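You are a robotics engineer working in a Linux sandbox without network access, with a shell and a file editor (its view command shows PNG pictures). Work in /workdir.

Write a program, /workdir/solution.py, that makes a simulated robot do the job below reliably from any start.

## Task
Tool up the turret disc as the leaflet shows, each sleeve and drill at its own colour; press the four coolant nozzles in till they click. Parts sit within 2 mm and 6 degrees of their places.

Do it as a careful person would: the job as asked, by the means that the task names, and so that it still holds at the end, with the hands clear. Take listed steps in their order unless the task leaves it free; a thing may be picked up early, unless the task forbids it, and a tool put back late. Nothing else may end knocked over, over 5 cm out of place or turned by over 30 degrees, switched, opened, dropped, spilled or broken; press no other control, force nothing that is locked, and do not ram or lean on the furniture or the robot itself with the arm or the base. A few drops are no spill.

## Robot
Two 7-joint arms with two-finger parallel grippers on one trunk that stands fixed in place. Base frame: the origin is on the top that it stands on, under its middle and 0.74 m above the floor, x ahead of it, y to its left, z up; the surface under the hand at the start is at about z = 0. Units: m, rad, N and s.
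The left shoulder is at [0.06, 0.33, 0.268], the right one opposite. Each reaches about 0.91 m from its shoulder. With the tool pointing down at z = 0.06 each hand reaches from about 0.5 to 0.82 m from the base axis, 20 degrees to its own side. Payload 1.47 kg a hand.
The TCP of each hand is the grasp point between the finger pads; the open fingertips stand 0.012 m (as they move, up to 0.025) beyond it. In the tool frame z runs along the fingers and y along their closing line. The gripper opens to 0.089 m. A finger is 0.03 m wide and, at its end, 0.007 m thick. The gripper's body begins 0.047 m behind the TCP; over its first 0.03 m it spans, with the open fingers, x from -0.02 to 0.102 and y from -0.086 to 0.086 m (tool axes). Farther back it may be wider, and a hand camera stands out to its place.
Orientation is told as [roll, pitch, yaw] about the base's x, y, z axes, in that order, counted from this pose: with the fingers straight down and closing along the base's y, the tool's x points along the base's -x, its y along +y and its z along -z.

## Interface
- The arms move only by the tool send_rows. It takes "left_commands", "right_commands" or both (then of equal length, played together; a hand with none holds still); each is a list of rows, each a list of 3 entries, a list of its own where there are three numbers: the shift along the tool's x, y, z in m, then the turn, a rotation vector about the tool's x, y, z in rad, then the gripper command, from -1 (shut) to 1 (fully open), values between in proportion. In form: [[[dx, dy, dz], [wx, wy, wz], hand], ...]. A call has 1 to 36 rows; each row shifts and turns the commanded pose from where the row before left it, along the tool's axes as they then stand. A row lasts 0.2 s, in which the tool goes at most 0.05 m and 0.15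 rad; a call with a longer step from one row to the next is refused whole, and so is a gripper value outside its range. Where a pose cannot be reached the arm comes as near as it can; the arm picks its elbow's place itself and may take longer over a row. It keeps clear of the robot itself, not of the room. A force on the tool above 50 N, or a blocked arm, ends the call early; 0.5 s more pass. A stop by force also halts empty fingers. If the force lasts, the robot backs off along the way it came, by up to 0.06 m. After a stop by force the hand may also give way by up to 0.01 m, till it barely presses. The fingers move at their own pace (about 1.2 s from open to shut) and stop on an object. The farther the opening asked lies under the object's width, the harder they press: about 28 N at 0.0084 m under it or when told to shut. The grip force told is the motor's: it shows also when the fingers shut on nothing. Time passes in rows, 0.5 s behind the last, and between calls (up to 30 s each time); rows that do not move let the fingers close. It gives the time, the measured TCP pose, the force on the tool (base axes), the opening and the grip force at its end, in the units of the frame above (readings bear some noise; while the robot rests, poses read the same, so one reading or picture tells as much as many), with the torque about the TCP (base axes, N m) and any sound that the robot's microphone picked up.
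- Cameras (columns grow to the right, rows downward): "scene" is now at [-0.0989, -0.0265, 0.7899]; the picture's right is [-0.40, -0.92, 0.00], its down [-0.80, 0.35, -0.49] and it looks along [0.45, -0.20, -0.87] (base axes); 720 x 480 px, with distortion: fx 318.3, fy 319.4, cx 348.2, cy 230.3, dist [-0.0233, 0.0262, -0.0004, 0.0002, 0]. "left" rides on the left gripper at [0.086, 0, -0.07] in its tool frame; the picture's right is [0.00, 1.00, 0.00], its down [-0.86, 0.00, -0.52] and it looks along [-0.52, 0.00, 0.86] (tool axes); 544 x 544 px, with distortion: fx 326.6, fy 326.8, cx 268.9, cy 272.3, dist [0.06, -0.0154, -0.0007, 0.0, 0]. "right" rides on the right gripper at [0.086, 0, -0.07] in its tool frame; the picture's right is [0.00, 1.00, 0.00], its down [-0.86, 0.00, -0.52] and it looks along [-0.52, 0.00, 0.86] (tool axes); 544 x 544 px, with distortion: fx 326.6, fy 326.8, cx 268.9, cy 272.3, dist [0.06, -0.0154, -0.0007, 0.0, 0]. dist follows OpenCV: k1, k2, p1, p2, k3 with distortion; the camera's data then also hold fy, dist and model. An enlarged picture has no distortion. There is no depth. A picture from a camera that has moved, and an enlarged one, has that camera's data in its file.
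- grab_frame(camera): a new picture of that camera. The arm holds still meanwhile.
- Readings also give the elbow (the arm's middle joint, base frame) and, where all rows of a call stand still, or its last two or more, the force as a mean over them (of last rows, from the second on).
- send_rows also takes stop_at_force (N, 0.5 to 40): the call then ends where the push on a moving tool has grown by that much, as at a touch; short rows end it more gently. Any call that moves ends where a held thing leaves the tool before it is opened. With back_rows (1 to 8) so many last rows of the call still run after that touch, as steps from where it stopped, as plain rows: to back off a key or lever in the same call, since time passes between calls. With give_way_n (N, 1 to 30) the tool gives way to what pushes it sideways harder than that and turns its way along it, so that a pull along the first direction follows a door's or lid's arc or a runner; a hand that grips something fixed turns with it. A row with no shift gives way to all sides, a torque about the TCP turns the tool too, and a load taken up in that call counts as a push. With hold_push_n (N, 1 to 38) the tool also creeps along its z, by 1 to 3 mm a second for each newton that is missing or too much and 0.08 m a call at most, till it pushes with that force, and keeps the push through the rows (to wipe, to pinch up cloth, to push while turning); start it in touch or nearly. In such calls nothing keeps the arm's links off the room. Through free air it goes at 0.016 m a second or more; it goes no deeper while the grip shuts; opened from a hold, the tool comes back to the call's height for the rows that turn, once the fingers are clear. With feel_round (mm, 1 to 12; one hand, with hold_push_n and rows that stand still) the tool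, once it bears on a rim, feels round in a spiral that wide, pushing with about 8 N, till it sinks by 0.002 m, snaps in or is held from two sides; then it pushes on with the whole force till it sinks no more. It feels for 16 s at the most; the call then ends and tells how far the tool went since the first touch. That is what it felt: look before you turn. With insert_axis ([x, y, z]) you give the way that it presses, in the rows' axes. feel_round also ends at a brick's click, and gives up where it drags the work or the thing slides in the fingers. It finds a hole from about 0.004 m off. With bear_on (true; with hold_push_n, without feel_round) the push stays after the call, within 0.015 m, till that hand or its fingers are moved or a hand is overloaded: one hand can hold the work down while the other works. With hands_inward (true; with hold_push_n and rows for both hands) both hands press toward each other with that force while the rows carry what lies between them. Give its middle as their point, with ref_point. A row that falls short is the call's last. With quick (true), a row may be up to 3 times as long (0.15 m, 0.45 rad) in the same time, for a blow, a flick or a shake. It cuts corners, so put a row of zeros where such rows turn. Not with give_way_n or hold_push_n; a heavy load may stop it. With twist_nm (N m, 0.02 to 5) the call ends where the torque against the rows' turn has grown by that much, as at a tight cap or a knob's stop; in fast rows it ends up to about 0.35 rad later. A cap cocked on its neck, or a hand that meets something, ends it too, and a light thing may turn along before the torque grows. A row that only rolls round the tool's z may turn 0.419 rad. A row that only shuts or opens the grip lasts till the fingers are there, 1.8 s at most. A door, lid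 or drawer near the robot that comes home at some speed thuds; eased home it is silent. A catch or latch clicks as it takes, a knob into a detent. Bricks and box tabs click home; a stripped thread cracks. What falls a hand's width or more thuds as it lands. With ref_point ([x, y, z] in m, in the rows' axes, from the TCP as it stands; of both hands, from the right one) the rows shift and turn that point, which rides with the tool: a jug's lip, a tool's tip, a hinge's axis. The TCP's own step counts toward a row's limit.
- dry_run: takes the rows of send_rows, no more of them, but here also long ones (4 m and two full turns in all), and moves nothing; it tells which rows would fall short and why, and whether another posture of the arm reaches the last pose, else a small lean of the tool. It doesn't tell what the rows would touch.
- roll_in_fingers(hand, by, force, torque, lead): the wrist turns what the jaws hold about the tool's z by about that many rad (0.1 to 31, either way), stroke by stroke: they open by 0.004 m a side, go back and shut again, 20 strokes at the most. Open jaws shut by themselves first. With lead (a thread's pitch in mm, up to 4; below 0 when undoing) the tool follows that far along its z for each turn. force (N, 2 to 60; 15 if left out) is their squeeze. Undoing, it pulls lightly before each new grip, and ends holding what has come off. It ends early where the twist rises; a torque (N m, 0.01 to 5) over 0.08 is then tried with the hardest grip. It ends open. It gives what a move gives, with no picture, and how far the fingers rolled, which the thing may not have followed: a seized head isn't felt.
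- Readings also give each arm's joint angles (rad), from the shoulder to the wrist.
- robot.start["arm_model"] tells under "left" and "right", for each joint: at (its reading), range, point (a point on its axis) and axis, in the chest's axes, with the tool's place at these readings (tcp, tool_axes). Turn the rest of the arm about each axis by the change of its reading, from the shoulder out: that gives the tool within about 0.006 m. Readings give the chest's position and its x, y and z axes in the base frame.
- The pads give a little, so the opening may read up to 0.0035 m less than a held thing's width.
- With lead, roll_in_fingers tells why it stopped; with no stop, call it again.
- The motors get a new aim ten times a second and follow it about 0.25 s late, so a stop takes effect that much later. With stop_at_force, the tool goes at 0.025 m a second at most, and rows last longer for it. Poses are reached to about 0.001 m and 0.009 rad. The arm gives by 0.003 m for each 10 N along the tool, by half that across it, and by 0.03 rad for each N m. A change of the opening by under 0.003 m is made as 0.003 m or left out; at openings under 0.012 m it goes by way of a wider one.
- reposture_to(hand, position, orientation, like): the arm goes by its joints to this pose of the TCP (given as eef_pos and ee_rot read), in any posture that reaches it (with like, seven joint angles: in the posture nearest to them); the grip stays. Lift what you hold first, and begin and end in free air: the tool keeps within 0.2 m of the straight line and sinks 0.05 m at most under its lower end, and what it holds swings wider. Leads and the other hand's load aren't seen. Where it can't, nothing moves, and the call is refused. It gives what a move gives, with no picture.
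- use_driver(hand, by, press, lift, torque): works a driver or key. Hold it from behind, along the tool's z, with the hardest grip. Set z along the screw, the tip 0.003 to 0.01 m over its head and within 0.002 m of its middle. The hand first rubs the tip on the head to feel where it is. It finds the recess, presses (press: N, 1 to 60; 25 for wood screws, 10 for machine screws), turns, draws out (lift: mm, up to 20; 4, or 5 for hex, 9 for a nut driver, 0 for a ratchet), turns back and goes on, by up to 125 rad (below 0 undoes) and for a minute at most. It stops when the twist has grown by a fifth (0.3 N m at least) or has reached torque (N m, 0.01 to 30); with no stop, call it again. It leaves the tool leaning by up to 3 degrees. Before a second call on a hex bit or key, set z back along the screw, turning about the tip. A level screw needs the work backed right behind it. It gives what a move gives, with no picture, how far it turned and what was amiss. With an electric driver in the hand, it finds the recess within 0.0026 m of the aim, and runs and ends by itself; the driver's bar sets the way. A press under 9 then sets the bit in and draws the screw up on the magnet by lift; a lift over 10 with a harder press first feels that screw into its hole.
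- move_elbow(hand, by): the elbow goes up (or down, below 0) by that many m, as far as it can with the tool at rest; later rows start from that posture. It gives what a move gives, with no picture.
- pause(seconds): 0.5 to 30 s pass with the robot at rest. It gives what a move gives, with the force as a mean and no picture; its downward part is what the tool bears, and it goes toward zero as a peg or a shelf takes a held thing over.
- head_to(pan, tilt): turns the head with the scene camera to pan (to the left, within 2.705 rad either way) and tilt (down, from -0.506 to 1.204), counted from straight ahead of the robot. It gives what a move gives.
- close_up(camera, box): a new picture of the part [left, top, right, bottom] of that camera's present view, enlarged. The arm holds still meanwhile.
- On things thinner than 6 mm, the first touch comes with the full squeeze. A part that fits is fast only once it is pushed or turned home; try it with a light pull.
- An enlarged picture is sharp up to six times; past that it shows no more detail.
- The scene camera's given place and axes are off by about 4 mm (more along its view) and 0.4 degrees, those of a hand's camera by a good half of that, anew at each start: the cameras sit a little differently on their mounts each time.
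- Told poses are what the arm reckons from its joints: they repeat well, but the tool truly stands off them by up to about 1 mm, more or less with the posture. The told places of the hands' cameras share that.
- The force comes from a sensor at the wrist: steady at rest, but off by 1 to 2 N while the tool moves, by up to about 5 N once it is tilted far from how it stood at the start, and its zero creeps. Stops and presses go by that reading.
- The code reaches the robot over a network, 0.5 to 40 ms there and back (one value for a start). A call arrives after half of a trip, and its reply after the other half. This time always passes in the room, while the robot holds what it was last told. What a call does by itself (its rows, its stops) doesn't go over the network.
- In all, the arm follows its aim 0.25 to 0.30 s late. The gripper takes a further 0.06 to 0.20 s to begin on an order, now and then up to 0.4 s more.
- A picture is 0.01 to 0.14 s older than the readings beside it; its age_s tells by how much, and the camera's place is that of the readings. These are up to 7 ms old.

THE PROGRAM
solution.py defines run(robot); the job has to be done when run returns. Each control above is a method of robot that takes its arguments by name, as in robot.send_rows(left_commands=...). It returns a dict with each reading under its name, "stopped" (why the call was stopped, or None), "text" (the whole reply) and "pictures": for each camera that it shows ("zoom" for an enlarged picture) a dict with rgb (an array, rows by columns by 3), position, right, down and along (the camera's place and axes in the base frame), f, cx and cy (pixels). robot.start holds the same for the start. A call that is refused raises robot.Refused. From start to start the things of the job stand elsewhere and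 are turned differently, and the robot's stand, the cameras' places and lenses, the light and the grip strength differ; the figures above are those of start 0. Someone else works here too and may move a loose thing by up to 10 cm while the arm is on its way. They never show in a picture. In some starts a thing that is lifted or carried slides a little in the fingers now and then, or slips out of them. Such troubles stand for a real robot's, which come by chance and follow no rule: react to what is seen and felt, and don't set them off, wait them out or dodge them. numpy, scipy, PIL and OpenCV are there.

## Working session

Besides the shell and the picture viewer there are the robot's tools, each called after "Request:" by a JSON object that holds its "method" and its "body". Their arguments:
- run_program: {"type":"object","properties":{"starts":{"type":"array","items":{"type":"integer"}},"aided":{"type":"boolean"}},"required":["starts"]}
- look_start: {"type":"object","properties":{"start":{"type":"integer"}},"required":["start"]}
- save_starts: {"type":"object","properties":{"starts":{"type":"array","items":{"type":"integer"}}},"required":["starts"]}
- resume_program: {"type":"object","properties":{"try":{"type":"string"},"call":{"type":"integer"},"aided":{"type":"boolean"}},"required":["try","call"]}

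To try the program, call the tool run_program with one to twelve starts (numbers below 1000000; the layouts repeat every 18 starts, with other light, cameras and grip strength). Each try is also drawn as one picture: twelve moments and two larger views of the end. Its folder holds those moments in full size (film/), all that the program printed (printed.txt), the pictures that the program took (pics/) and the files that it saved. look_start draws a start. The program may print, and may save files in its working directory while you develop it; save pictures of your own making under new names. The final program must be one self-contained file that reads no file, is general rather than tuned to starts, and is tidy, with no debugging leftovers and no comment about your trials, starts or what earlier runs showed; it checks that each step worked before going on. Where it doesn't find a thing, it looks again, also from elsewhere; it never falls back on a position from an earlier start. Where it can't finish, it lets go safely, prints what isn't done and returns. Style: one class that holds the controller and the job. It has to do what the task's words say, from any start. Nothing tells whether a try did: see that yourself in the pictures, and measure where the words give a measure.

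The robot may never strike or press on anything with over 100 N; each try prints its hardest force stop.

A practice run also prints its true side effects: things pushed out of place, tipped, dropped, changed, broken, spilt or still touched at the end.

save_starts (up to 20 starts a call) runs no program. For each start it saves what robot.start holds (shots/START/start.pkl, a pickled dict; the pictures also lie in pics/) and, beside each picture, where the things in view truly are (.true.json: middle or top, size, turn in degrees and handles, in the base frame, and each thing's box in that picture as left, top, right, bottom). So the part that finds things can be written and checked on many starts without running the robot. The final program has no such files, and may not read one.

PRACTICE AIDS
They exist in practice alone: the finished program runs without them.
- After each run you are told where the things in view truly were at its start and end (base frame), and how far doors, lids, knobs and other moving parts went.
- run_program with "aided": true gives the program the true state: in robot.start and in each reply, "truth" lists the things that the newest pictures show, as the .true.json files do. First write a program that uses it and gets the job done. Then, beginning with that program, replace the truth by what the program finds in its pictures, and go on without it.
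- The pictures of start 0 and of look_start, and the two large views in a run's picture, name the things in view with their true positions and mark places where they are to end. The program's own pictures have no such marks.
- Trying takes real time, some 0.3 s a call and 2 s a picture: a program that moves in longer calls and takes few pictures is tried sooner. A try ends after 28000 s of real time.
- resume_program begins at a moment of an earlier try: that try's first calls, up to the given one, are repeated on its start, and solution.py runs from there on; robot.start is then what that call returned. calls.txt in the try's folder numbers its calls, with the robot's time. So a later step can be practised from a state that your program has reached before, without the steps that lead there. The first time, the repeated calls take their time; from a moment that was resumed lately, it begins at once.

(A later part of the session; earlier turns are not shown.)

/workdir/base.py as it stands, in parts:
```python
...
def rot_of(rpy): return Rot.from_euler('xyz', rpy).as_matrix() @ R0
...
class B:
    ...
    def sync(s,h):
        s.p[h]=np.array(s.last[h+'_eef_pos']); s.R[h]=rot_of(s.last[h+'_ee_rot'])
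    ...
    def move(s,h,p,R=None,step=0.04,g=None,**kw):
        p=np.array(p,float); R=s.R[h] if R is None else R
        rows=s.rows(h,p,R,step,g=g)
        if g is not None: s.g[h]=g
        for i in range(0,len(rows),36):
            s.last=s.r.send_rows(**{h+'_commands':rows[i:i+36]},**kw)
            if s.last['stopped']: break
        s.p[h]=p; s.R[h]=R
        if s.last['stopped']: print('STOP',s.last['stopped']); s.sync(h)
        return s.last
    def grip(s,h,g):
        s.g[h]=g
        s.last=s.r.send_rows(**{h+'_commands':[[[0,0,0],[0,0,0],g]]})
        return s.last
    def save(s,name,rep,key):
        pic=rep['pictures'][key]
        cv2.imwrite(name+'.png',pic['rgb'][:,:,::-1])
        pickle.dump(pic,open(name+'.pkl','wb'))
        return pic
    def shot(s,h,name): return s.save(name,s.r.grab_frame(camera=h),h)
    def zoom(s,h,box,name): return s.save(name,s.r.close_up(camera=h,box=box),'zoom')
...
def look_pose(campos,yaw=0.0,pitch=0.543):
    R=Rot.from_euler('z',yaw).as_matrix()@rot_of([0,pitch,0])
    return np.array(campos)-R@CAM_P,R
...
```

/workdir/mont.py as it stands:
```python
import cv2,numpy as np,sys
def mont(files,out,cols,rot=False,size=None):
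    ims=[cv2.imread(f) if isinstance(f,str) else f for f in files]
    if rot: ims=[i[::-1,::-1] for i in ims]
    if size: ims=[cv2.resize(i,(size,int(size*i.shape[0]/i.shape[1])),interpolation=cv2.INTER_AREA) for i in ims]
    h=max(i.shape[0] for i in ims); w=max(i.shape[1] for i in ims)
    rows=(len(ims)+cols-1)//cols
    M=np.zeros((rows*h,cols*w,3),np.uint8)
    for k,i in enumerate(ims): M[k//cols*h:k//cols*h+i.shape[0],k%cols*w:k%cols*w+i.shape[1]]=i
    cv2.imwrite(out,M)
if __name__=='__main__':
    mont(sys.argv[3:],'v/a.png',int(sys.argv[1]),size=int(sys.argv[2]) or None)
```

View /workdir/v/a.png

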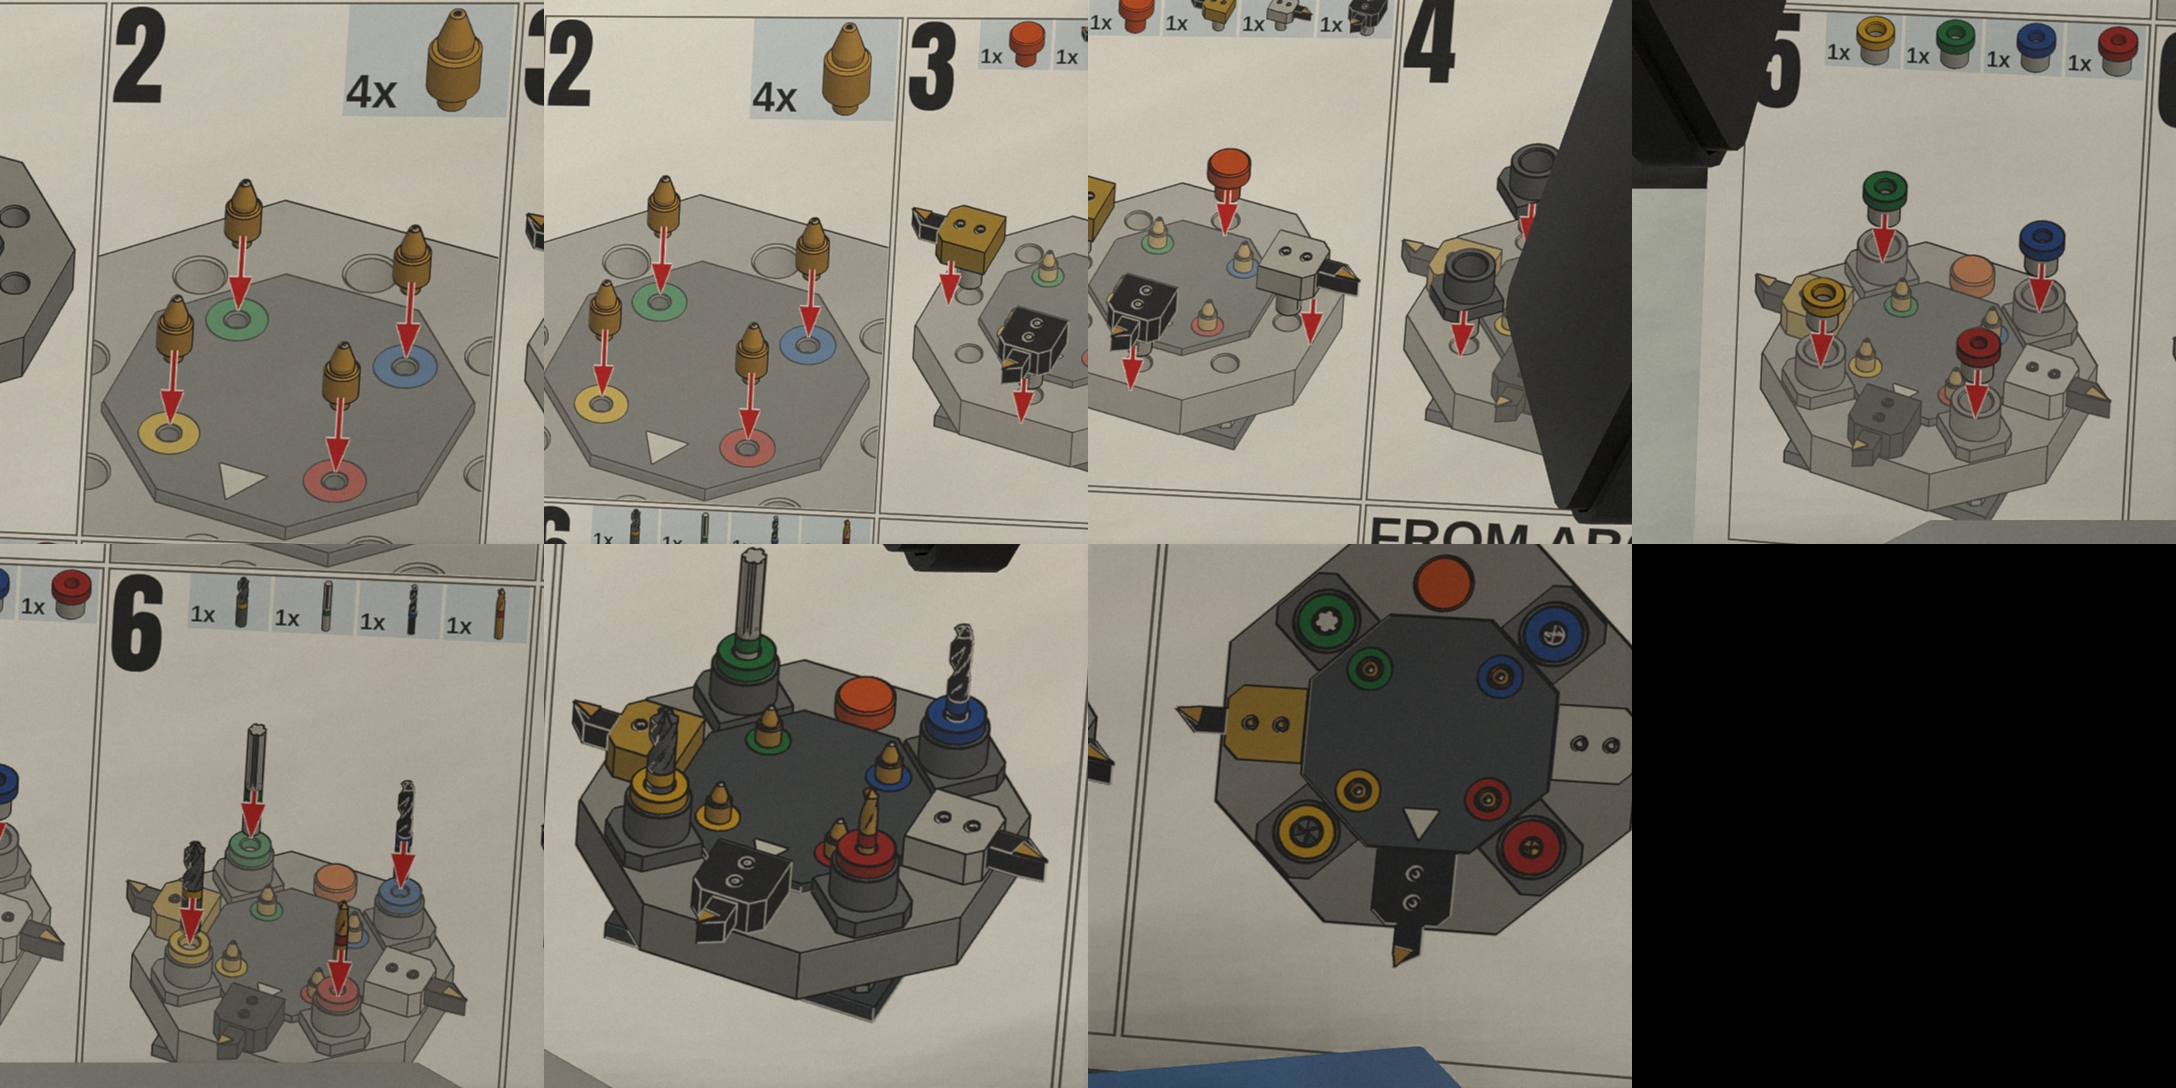

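View /workdir/v/b.png

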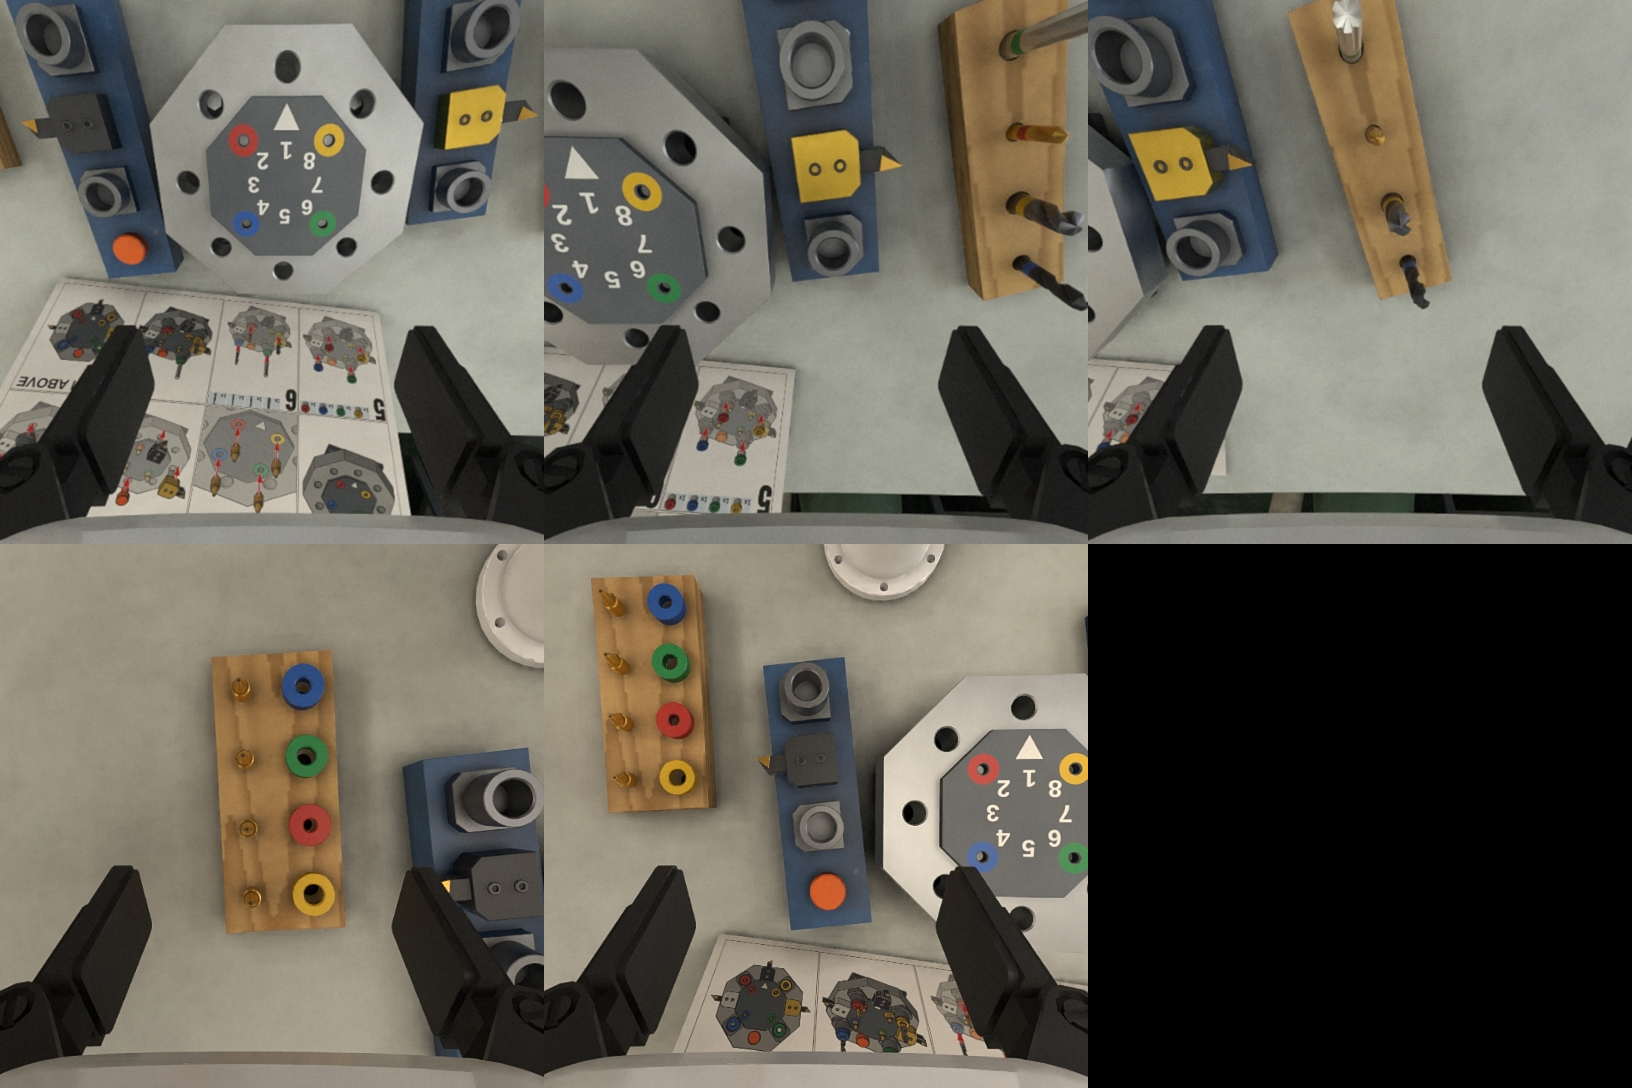

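```bash
cd /workdir; grep -E "^(left_eef|left_ee_rot|left_joint|clock)" runs/004_start0/printed.txt; cat runs/004_start0/calls.txt; for f in runs/004_start0/pics/*left.json; do echo $f; cat $f | cut -c1-160; echo; done
```

```text
clock: 7.1
left_eef_pos: [0.3731, -0.2323, 0.3059]
left_ee_rot: [0.0, 0.113, 0.0]
left_joint angles: [0.977, 0.944, 0.208, 0.389, -0.07, 1.869, -2.056]
clock: 9.1
left_eef_pos: [0.3439, -0.0616, 0.2262]
left_ee_rot: [-0.002, 0.113, 0.002]
left_joint angles: [0.695, 0.105, 0.218, 1.915, 0.073, 1.194, -2.257]
clock: 10.5
left_eef_pos: [0.3442, 0.0779, 0.2262]
left_ee_rot: [-0.002, 0.113, 0.002]
left_joint angles: [0.576, -0.23, 0.101, 2.272, 0.103, 1.187, -2.51]
clock: 16.7
left_eef_pos: [0.2713, 0.1879, 0.2956]
left_ee_rot: [0.002, -0.429, -0.002]
left_joint angles: [0.614, -1.141, 0.166, 2.758, -0.134, 1.194, -2.405]
clock: 19.2
left_eef_pos: [0.2713, 0.1878, 0.2956]
left_ee_rot: [0.002, -0.429, -0.002]
left_joint angles: [0.614, -1.141, 0.166, 2.758, -0.134, 1.194, -2.405]
1 1.6 s send_rows
2 2.8 s send_rows
3 2.9 s grab_frame
4 2.9 s close_up
5 2.9 s close_up
6 3.0 s close_up
7 3.0 s close_up
8 3.0 s close_up
9 4.2 s send_rows
10 4.2 s grab_frame
11 4.3 s close_up
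12 4.3 s close_up
13 5.8 s send_rows
14 7.1 s send_rows
15 7.2 s grab_frame
16 9.1 s send_rows
17 9.1 s grab_frame
18 10.5 s send_rows
19 10.5 s grab_frame
20 12.2 s send_rows
21 15.0 s send_rows
22 16.7 s send_rows
23 16.7 s grab_frame
24 19.2 s send_rows
25 19.3 s grab_frame
runs/004_start0/pics/000_left.json
{"position": [0.3006, -0.0661, 0.3966], "right": [-0.0044, 1.0, 0.0005], "down": [0.8573, 0.0035, 0.5148], "along": [0.5148, 0.0028, -0.8573], "f": 326.6, "cx":

runs/004_start0/pics/003_left.json
{"position": [0.2718, -0.2412, 0.2252], "right": [-0.003, 1.0, 0.002], "down": [0.5487, -0.0001, 0.836], "along": [0.836, 0.0036, -0.5487], "f": 326.6, "cx": 26

runs/004_start0/pics/010_left.json
{"position": [0.2711, -0.3308, 0.2464], "right": [-0.0031, 1.0, 0.0009], "down": [0.5488, 0.001, 0.8359], "along": [0.8359, 0.0031, -0.5488], "f": 326.6, "cx": 

runs/004_start0/pics/016_left.json
{"position": [0.2958, -0.2334, 0.3856], "right": [-0.0019, 1.0, -0.0003], "down": [0.9091, 0.0018, 0.4167], "along": [0.4167, 0.0005, -0.9091], "f": 326.6, "cx"

runs/004_start0/pics/018_left.json
{"position": [0.2665, -0.0629, 0.3054], "right": [-0.0036, 1.0, -0.0009], "down": [0.9089, 0.0037, 0.417], "along": [0.417, 0.0007, -0.9089], "f": 326.6, "cx": 

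runs/004_start0/pics/020_left.json
{"position": [0.2669, 0.0768, 0.3056], "right": [-0.0032, 1.0, -0.0019], "down": [0.909, 0.0037, 0.4167], "along": [0.4167, -0.0003, -0.909], "f": 326.6, "cx": 
```

```bash
cd /workdir; head -24 runs/004_start0/printed.txt
```

```text
clock: 7.1
left_eef_pos: [0.3731, -0.2323, 0.3059]
left_ee_rot: [0.0, 0.113, 0.0]
left_force: [-0.5, 0.3, -0.1]
left_torque: [-0.04, -0.07, 0.01]
left_gripper_width: 0.0889
left_finger_force: 0.0
left_joint angles: [0.977, 0.944, 0.208, 0.389, -0.07, 1.869, -2.056]
left_elbow: [0.2, 0.1019, 0.3981]
left hand out of reach, approached as far as the arm can: row 3 (row 3: the arm is stretched; short by 0.006 m and 0.087 rad)
right_eef_pos: [0.0683, -0.7303, 0.3311]
right_ee_rot: [0.0, 0.0, 0.0]
right_force: [0.1, 0.0, 0.1]
right_torque: [0.0, 0.01, 0.0]
right_gripper_width: 0.0889
right_finger_force: 0.1
right_joint angles: [-1.527, -0.267, -0.019, 2.021, -0.005, 1.386, 1.597]
right_elbow: [0.058, -0.3031, 0.5649]
left joints allow a turn about the tool's z of: [1.047, -5.236]
chest position: [0.0, -0.0001, 0.2679]
chest axes: [[1.0, 0.0, 0.0], [0.0, 1.0, 0.0], [0.0, 0.0, 1.0]]
head pan, tilt: [-0.408, 1.056]
clock: 9.1
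left_eef_pos: [0.3439, -0.0616, 0.2262]
```

```bash
cd /workdir; python3 - <<'EOF'
import re
s=open('base.py').read()
s=s.replace("""        if s.last['stopped']: print('STOP',s.last['stopped']); s.sync(h)
""","""        if s.last['stopped']: print('STOP',s.last['stopped']); s.sync(h)
        elif 'out of reach' in s.last['text'] or np.linalg.norm(p-s.last[h+'_eef_pos'])>0.004:
            print('SHORT',[l for l in s.last['text'].split('\\n') if 'reach' in l]); s.sync(h)
""")
s+='''
def aim(target,dist,yaw,elev):
    # camera at dist from target, looking along azimuth yaw, elev rad off the vertical
    d=np.array([np.cos(yaw)*np.sin(elev),np.sin(yaw)*np.sin(elev),-np.cos(elev)])
    return look_pose(np.array(target)-d*dist,yaw,0.543-elev)
'''
open('base.py','w').write(s)
EOF
cat base.py > solution.py; cat >> solution.py <<'EOF'
def run(robot):
    b=B(robot)
    b.move('left',[0.3,0.4,0.35])
    b.move('right',[0.3,-0.65,0.33])
    h='right'
    D=np.array([0.40,-0.225,0.07])
    k=0
    for yaw,elev,dist in [(0,0.1,0.30),(0.8,0.3,0.28),(1.6,0.3,0.28),(2.4,0.2,0.3),(1.6,0.0,0.3),(0.3,0.5,0.28),(-0.8,0.3,0.28),(-1.5,0.3,0.28),(-0.5,0.6,0.3)]:
        p,R=aim(D,dist,yaw,elev); b.move(h,p,R); pic=b.shot(h,f'd{k}'); b.zoom(h,[112,80,432,400],f'dz{k}'); k+=1
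    def views(name,T,lst,half):
        for k,(yaw,elev,dist) in enumerate(lst):
            p,R=aim(T,dist,yaw,elev); b.move(h,p,R); pic=b.shot(h,f'{name}{k}'); b.zoom(h,[272-half,272-half,272+half,272+half],f'{name}z{k}')
    views('s',[0.23,-0.565,0.03],[(0,0.2,0.28),(0,0.9,0.3),(-1.2,0.3,0.28),(-1.5,1.0,0.3),(1.0,0.3,0.28)],130)
    b.move(h,[0.35,-0.45,0.3],rot_of([0,0,0]))
    views('t',[0.33,-0.405,0.05],[(0,0.2,0.28),(-1.2,0.3,0.28),(1.0,0.3,0.28),(1.5,0.9,0.3)],140)
    b.move(h,[0.35,-0.25,0.3],rot_of([0,0,1.2]))
    views('u',[0.27,-0.05,0.05],[(1.5,0.2,0.28),(0.5,0.3,0.28),(1.5,0.9,0.3)],140)
    views('w',[0.30,0.095,0.06],[(1.5,0.3,0.28),(0.8,0.5,0.28),(1.6,0.9,0.3)],130)
EOF
```

```text
(no output)
```

Request:
{"method": "run_program", "body": {"starts": [0]}}

```text
start 0: the program ran to its end; ended at 69 s after 76 calls; force stops 0; side effects: none; picture: runs/005_start0/film.png
truly, at the start (base frame, m): black roughing holder middle [0.303, -0.418, 0.035], turned -84.0 degrees; silver finishing holder middle [0.172, -0.054, 0.035], turned 97.0 degrees; gold threading holder middle [0.295, -0.039, 0.035], turned 97.0 degrees; orange blanking stopper middle [0.425, -0.388, 0.036], turned -84.0 degrees; boring holder middle [0.236, -0.062, 0.041], turned 97.0 degrees; boring holder middle [0.359, -0.046, 0.041], turned 97.0 degrees; boring holder middle [0.24, -0.412, 0.041], turned -84.0 degrees; boring holder middle [0.363, -0.398, 0.041], turned -84.0 degrees; green reducing sleeve middle [0.204, -0.543, 0.023], turned -87.0 degrees; machine reamer middle [0.224, 0.071, 0.063], turned -73.0 degrees; red reducing sleeve middle [0.26, -0.54, 0.023], turned -87.0 degrees; spotting drill middle [0.277, 0.088, 0.049], turned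 -73.0 degrees; yellow reducing sleeve middle [0.316, -0.536, 0.023], turned -87.0 degrees; core drill middle [0.331, 0.104, 0.054], turned -73.0 degrees; blue reducing sleeve middle [0.148, -0.546, 0.023], turned -87.0 degrees; stub drill middle [0.384, 0.121, 0.059], turned -73.0 degrees
truly, at the end (base frame, m): silver finishing holder middle [0.172, -0.054, 0.035], turned 97.0 degrees; gold threading holder middle [0.295, -0.039, 0.035], turned 97.0 degrees; orange blanking stopper middle [0.425, -0.388, 0.036], turned -84.0 degrees; boring holder middle [0.236, -0.062, 0.041], turned 97.0 degrees; boring holder middle [0.359, -0.046, 0.041], turned 97.0 degrees; machine reamer middle [0.224, 0.071, 0.063], turned -73.0 degrees; spotting drill middle [0.277, 0.088, 0.049], turned -73.0 degrees; core drill middle [0.331, 0.104, 0.054], turned -73.0 degrees; stub drill middle [0.384, 0.121, 0.059], turned -73.0 degrees; left holder carrier middle [0.267, -0.061, 0.02], turned -83.0 degrees; drill block middle [0.304, 0.096, 0.017], turned -73.0 degrees; right holder carrier middle [0.332, -0.398, 0.02], turned -84.0 degrees; leaflet middle [0.603, -0.307, 0.133], turned -97.0 degrees
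SHORT ["right hand out of reach, approached as far as the arm can: row 2 (row 2: the arm would meet the robot's body; short by 0.002 m and 0.122 rad)"]
SHORT ["right hand out of reach, approached as far as the arm can: row 4 (row 4: the arm would meet the robot's body; short by 0.023 m and 0.122 rad)"]
```

```bash
cd /workdir; python3 -c "
from mont import *
R='runs/005_start0/'
mont([R+f'dz{i}.png' for i in (0,1,3,5,7,8)],'v/a.png',3)
mont([R+f'{i}.png' for i in ('sz0','sz1','sz3','tz0','tz1','tz3','uz0','uz2','wz0','wz1','wz2','uz1')],'v/b.png',4)
"
```

```text
(no output)
```

View /workdir/v/a.png

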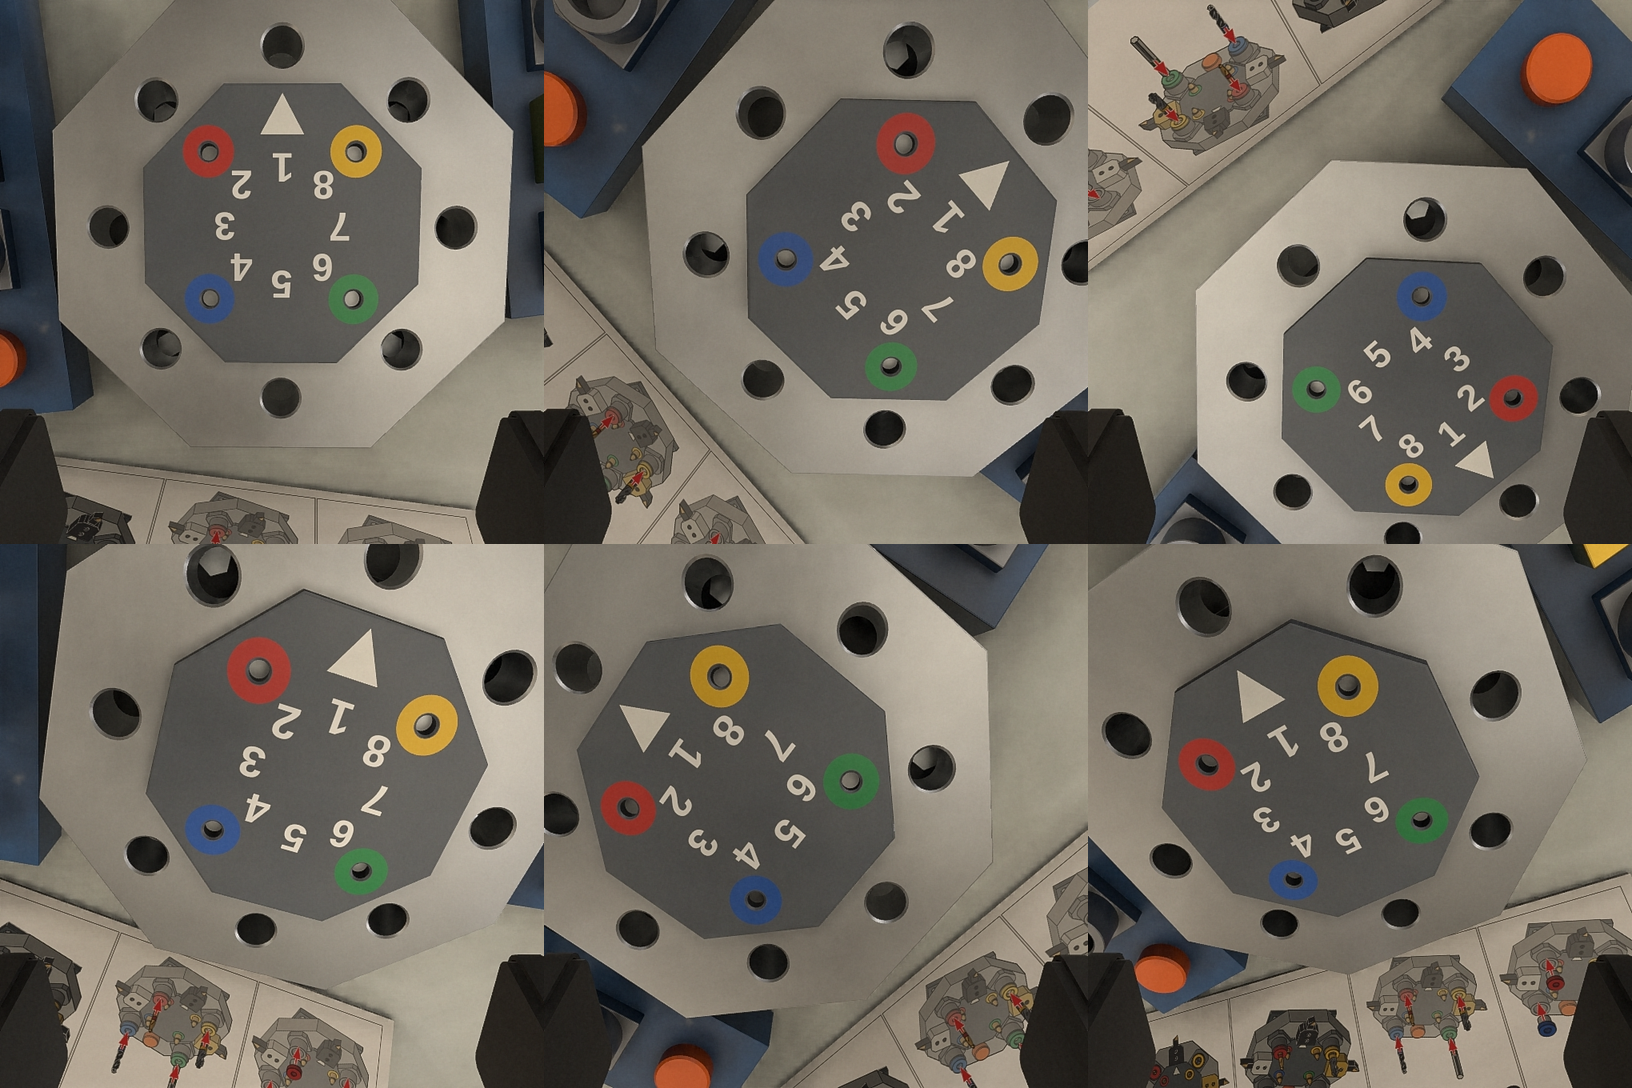

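View /workdir/v/b.png

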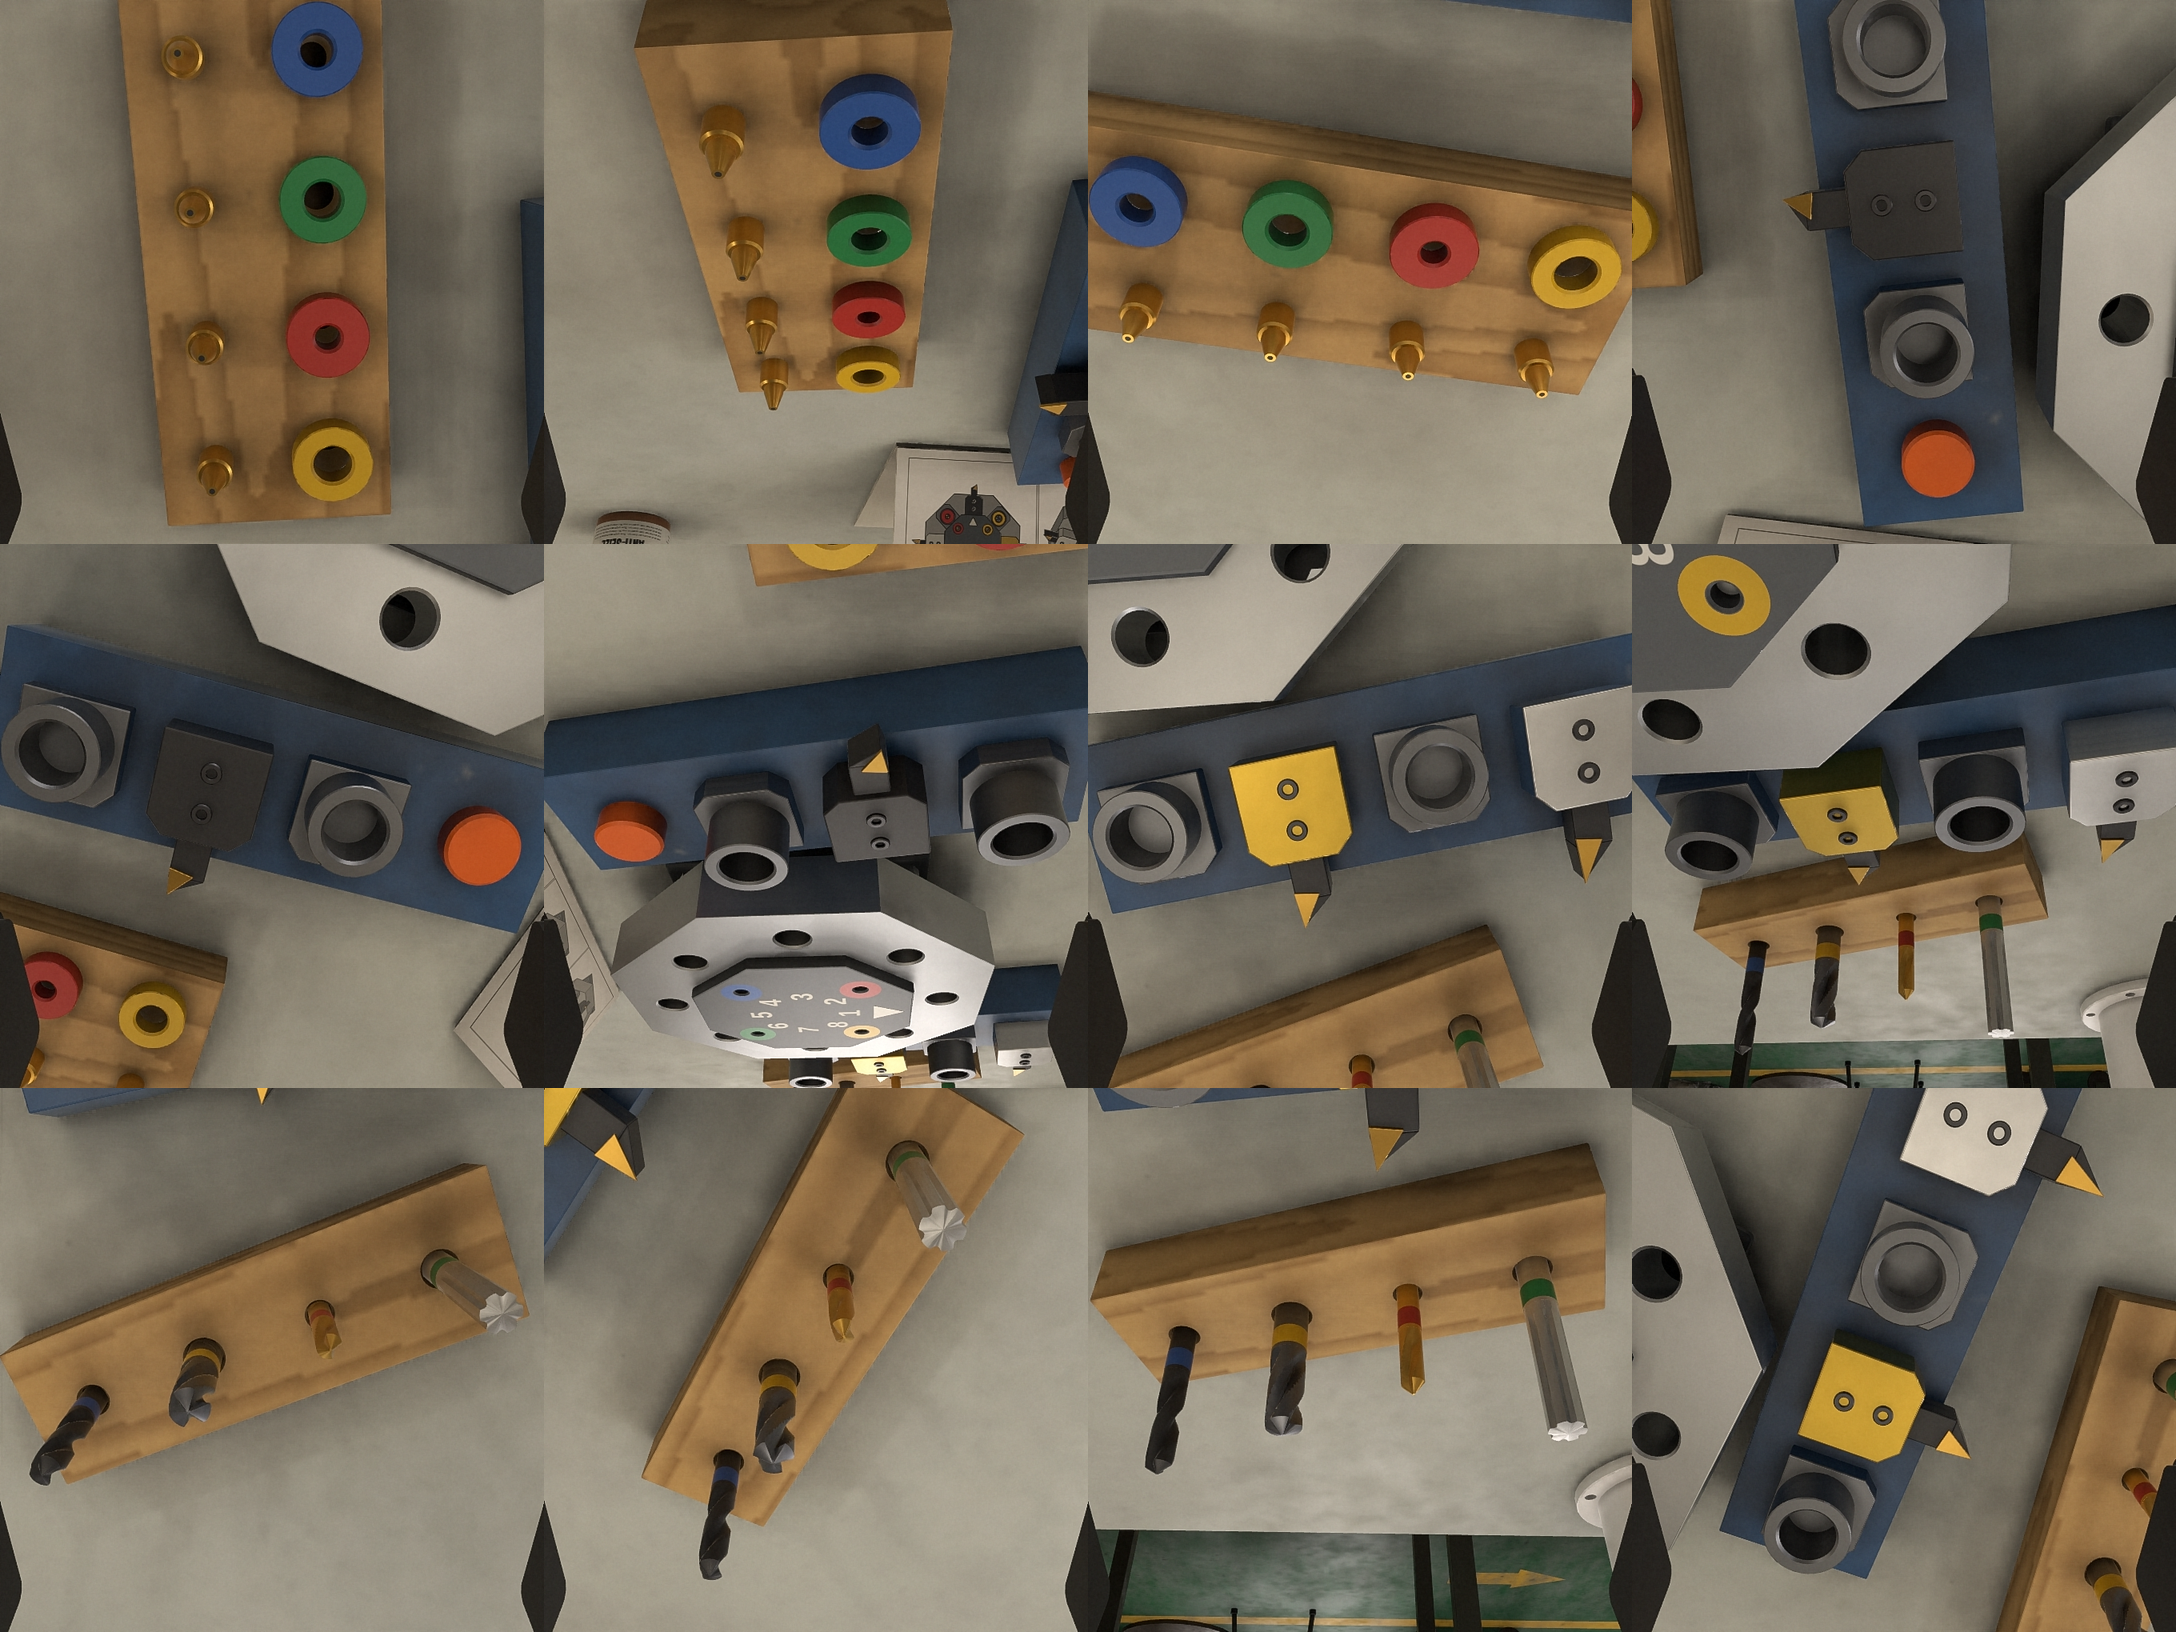

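```bash
cd /workdir; cat > geo.py <<'EOF'
import numpy as np, cv2, pickle, json
from scipy.spatial.transform import Rotation as Rot
from scipy.optimize import least_squares
def load(f):
    if f.endswith('.pkl'): return pickle.load(open(f,'rb'))
    d=json.load(open(f.replace('.png','.json'))); d={k:(np.array(v) if isinstance(v,list) else v) for k,v in d.items()}
    d['rgb']=cv2.imread(f)[:,:,::-1].copy(); return d
def frame(pic,cal=None):
    A=np.stack([pic['right'],pic['down'],pic['along']],1); U,_,V=np.linalg.svd(A); A=U@V; p=np.array(pic['position'])
    if cal is not None: p=p+A@cal[:3]; A=A@Rot.from_rotvec(cal[3:6]).as_matrix()
    return p,A
def proj(pic,P,cal=None):
    p,A=frame(pic,cal); Q=(np.asarray(P)-p)@A
    x=Q[...,0]/Q[...,2]; y=Q[...,1]/Q[...,2]
    if 'dist' in pic:
        k1,k2,p1,p2,k3=pic['dist']; r2=x*x+y*y; s=1+k1*r2+k2*r2*r2+k3*r2**3
        x,y=x*s+2*p1*x*y+p2*(r2+2*x*x), y*s+p1*(r2+2*y*y)+2*p2*x*y
    return np.stack([pic['f']*x+pic['cx'],pic.get('fy',pic['f'])*y+pic['cy']],-1)
def rays(pic,uv,cal=None):
    uv=np.atleast_2d(np.array(uv,float)); p,A=frame(pic,cal)
    K=np.array([[pic['f'],0,pic['cx']],[0,pic.get('fy',pic['f']),pic['cy']],[0,0,1]])
    n=cv2.undistortPoints(uv[:,None,:],K,np.array(pic.get('dist',np.zeros(5)),float))[:,0]
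    d=np.c_[n,np.ones(len(n))]@A.T
    return p,d/np.linalg.norm(d,axis=1,keepdims=True)
def plane(pic,uv,z,cal=None):
    p,d=rays(pic,uv,cal); return p+d*((z-p[2])/d[:,2:])
def tri(obs,cal=None):
    A=np.zeros((3,3));b=np.zeros(3)
    for pic,uv in obs:
        p,d=rays(pic,uv,cal); M=np.eye(3)-np.outer(d[0],d[0]); A+=M; b+=M@p
    return np.linalg.solve(A,b)
def rectify(pic,c,half,res,z,yaw=0,cal=None):
    g=np.arange(-half,half+res/2,res); u,v=np.meshgrid(g,g)
    ca,sa=np.cos(yaw),np.sin(yaw)
    P=np.stack([c[0]+ca*u+sa*v,c[1]+sa*u-ca*v,np.full_like(u,z)],-1)
    uv=proj(pic,P,cal).astype(np.float32)
    return cv2.remap(pic['rgb'],uv[...,0],uv[...,1],cv2.INTER_LINEAR)
def circle(c,r,z,n=48):
    a=np.arange(n)*2*np.pi/n
    return np.c_[c[0]+r*np.cos(a),c[1]+r*np.sin(a),np.full(n,z)], np.c_[-np.sin(a),np.cos(a),np.zeros(n)]
def poly(pts,z,n=10,closed=True):
    pts=np.array(pts,float); P=[];T=[]
    for i in range(len(pts) if closed else len(pts)-1):
        a,b=pts[i],pts[(i+1)%len(pts)]; t=np.linspace(.12,.88,n)[:,None]
        P.append(np.c_[a+(b-a)*t,np.full(n,z)]); T.append(np.tile(np.r_[(b-a)/np.linalg.norm(b-a),0],(n,1)))
    return np.vstack(P),np.vstack(T)
def octagon(ap,z,n=10):
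    a=np.pi/8+np.arange(8)*np.pi/4; r=ap/np.cos(np.pi/8)
    return poly(np.c_[r*np.cos(a),r*np.sin(a)],z,n)
def cat(L): return np.vstack([l[0] for l in L]),np.vstack([l[1] for l in L])
def place(PT,x,y,yaw,z=0):
    R=Rot.from_euler('z',yaw).as_matrix(); return PT[0]@R.T+[x,y,z],PT[1]@R.T
def finger_mask(pic,P):
    return np.ones(len(P),bool)
def search(pic,P,T,k,cal=None):
    uv=proj(pic,P,cal); t=proj(pic,P+T*1e-4,cal)-uv; t/=np.linalg.norm(t,axis=1,keepdims=True); n=np.c_[t[:,1],-t[:,0]]
    o=np.arange(-k-1,k+1.01,0.5); im=pic['rgb'].astype(np.float32)
    pr=0
    for s in (-1,0,1):
        q=(uv[:,None]+n[:,None]*o[None,:,None]+s*t[:,None]).astype(np.float32)
        pr=pr+cv2.remap(im,q[...,0],q[...,1],cv2.INTER_LINEAR,borderMode=cv2.BORDER_REPLICATE)/3
    g=np.linalg.norm(pr[:,2:]-pr[:,:-2],axis=2); o=o[1:-1]
    i=np.argmax(g[:,1:-1],1)+1; r=np.arange(len(P)); a,b,c=g[r,i-1],g[r,i],g[r,i+1]
    d=np.clip(0.5*(a-c)/np.minimum(a-2*b+c,-1e-6),-1,1)
    H,W=im.shape[:2]
    ok=(b>6)&(b>=a)&(b>=c)&(uv[:,0]>3)&(uv[:,1]>3)&(uv[:,0]<W-4)&(uv[:,1]<H-4)
    return uv+n*(o[i]+0.5*d)[:,None],n,ok
def fit(pics,model,x0,ks=(6,3,2,1.5),cal=None,verbose=True):
    x=np.array(x0,float)
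    for k in ks:
        m=model(x); c=m[2] if len(m)>2 else cal
        obs=[search(p,m[0],m[1],k,c) for p in pics]
        def res(x):
            m=model(x); c=m[2] if len(m)>2 else cal
            return np.concatenate([(((proj(p,m[0],c)-q)*n).sum(1))[ok] for p,(q,n,ok) in zip(pics,obs)])
        s=least_squares(res,x,loss='cauchy',f_scale=max(0.3,k/6),x_scale=1e-3); x=s.x
    if verbose: print('n',len(s.fun),'med',np.median(np.abs(s.fun)))
    return x
def draw(pic,P,cal=None,scale=2,col=(255,0,255)):
    im=cv2.resize(pic['rgb'][:,:,::-1],None,fx=scale,fy=scale,interpolation=cv2.INTER_CUBIC)
    for u,v in (proj(pic,P,cal)+0.5)*scale-0.5:
        if abs(u)<1e4 and abs(v)<1e4: cv2.circle(im,(int(round(u)),int(round(v))),1,col,-1)
    return im
EOF
python3 - <<'EOF'
from geo import *
R='runs/005_start0/'
D=[load(R+f'dz{i}.pkl') for i in range(9)]
np.set_printoptions(precision=4,suppress=True)
# hand-picked: red ring, green ring, station1, station 5
for name,obs in dict(red=[(0,(208,152)),(1,(905-544,143)),(5,(258,670-544)),(8,(1207-1088,763-544))],green=[(0,(353,299)),(1,(891-544,366)),(5,(361,871-544)),(8,(1422-1088,819-544))],
  s1=[(0,(282,45)),(1,(1046-544,118)),(8,(1204-1088,606-544))],s5=[(0,(281,397)),(1,(763-544,379)),(5,(256,929-544)),(8,(1279-1088,923-544))]).items():
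    print(name,tri([(D[i],uv) for i,uv in obs]))
for p in D: print(p['position'],p['along'],p['right'],p['f'],p['cx'],p['cy'])
EOF
```

```text
red [ 0.3104 -0.2577  0.0729]
green [ 0.3858 -0.1817  0.0733]
s1 [ 0.2552 -0.22    0.0648]
s5 [ 0.4055 -0.2354  0.1258]
[ 0.3697 -0.2258  0.3698] [ 0.0974 -0.0035 -0.9953] [-0.0018  1.     -0.0036] 563.0 266.8 325.3
[ 0.3441 -0.2852  0.3389] [ 0.2009  0.2105 -0.9568] [-0.7208  0.6931  0.0011] 563.0 266.8 325.3
[ 0.4041 -0.3074  0.3379] [-0.0115  0.2941 -0.9557] [-0.9996 -0.0301  0.0027] 563.0 266.8 325.3
[ 0.4449 -0.2642  0.3649] [-0.1493  0.138  -0.9792] [-0.6752 -0.7376 -0.001 ] 563.0 266.8 325.3
[ 0.4017 -0.2242  0.3704] [-0.0039  0.0034 -1.    ] [-0.9994 -0.0334  0.0038] 563.0 266.8 325.3
[ 0.2718 -0.2665  0.3164] [ 0.4595  0.1454 -0.8762] [-0.2989  0.9543  0.0017] 563.0 266.8 325.3
[ 0.3417 -0.1667  0.3379] [ 0.2059 -0.2166 -0.9543] [ 0.7136  0.7005 -0.005 ] 563.0 266.8 325.3
[ 0.3487 -0.1613  0.3382] [ 0.1786 -0.2353 -0.9554] [ 0.7874  0.6164 -0.0046] 563.0 266.8 325.3
[ 0.2501 -0.1458  0.3187] [ 0.4955 -0.2656 -0.827 ] [0.4782 0.8783 0.0044] 563.0 266.8 325.3
```

```bash
cd /workdir; cat > m_disc.py <<'EOF'
from geo import *
from mont import mont
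R='runs/005_start0/'
D=[load(R+f'dz{i}.pkl') for i in range(9)]
np.set_printoptions(precision=5,suppress=True,linewidth=150)
def model(x):
    cx,cy,yaw,zh,Rn,rr,dz,Rs,rs,ah,ao,rn=x[:12]
    L=[]
    for k in range(4):
        a=np.pi/4+k*np.pi/2; c=Rn*np.array([np.cos(a),np.sin(a)])
        L.append(circle(c,rr,zh,32)); L.append(circle(c,rn,zh,16))
    for k in range(8):
        a=k*np.pi/4; L.append(circle(Rs*np.array([np.cos(a),np.sin(a)]),rs,zh-dz,24))
    L.append(octagon(ah,zh)); L.append(octagon(ao,zh-dz))
    P,T=place(cat(L),cx,cy,yaw)
    return P,T,x[12:18]
x0=[0.348,-0.2197,0.0,0.073,0.054,0.013,0.007,0.093,0.0112,0.073,0.12,0.0055]+[0]*6
x=fit(D,model,x0,ks=(9,6,4,3,2,1.5)); print(x)
m=model(x); mont([draw(D[i],m[0],m[2]) for i in (0,8)],'v/a.png',2)
np.save('cal0.npy',x[12:18])
D2=[load(R+f'd{i}.pkl') for i in range(9)]
print(fit(D2,model,x,ks=(3,2,1.5)))
EOF
python3 m_disc.py
```

```text
n 4358 med 0.3598243629138684
[ 0.34983 -0.21991  0.00153  0.07809  0.053    0.013    0.00837  0.09125  0.01054  0.07101  0.11987  0.00411  0.00134  0.00226 -0.00163 -0.00284
 -0.00559 -0.00267]
n 4754 med 0.2679376006496693
[ 0.35008 -0.21965 -0.00399  0.07782  0.05281  0.01293  0.00831  0.09103  0.01043  0.07077  0.11941  0.00423  0.00182  0.00242 -0.00031 -0.00239
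 -0.00696  0.0025 ]
```

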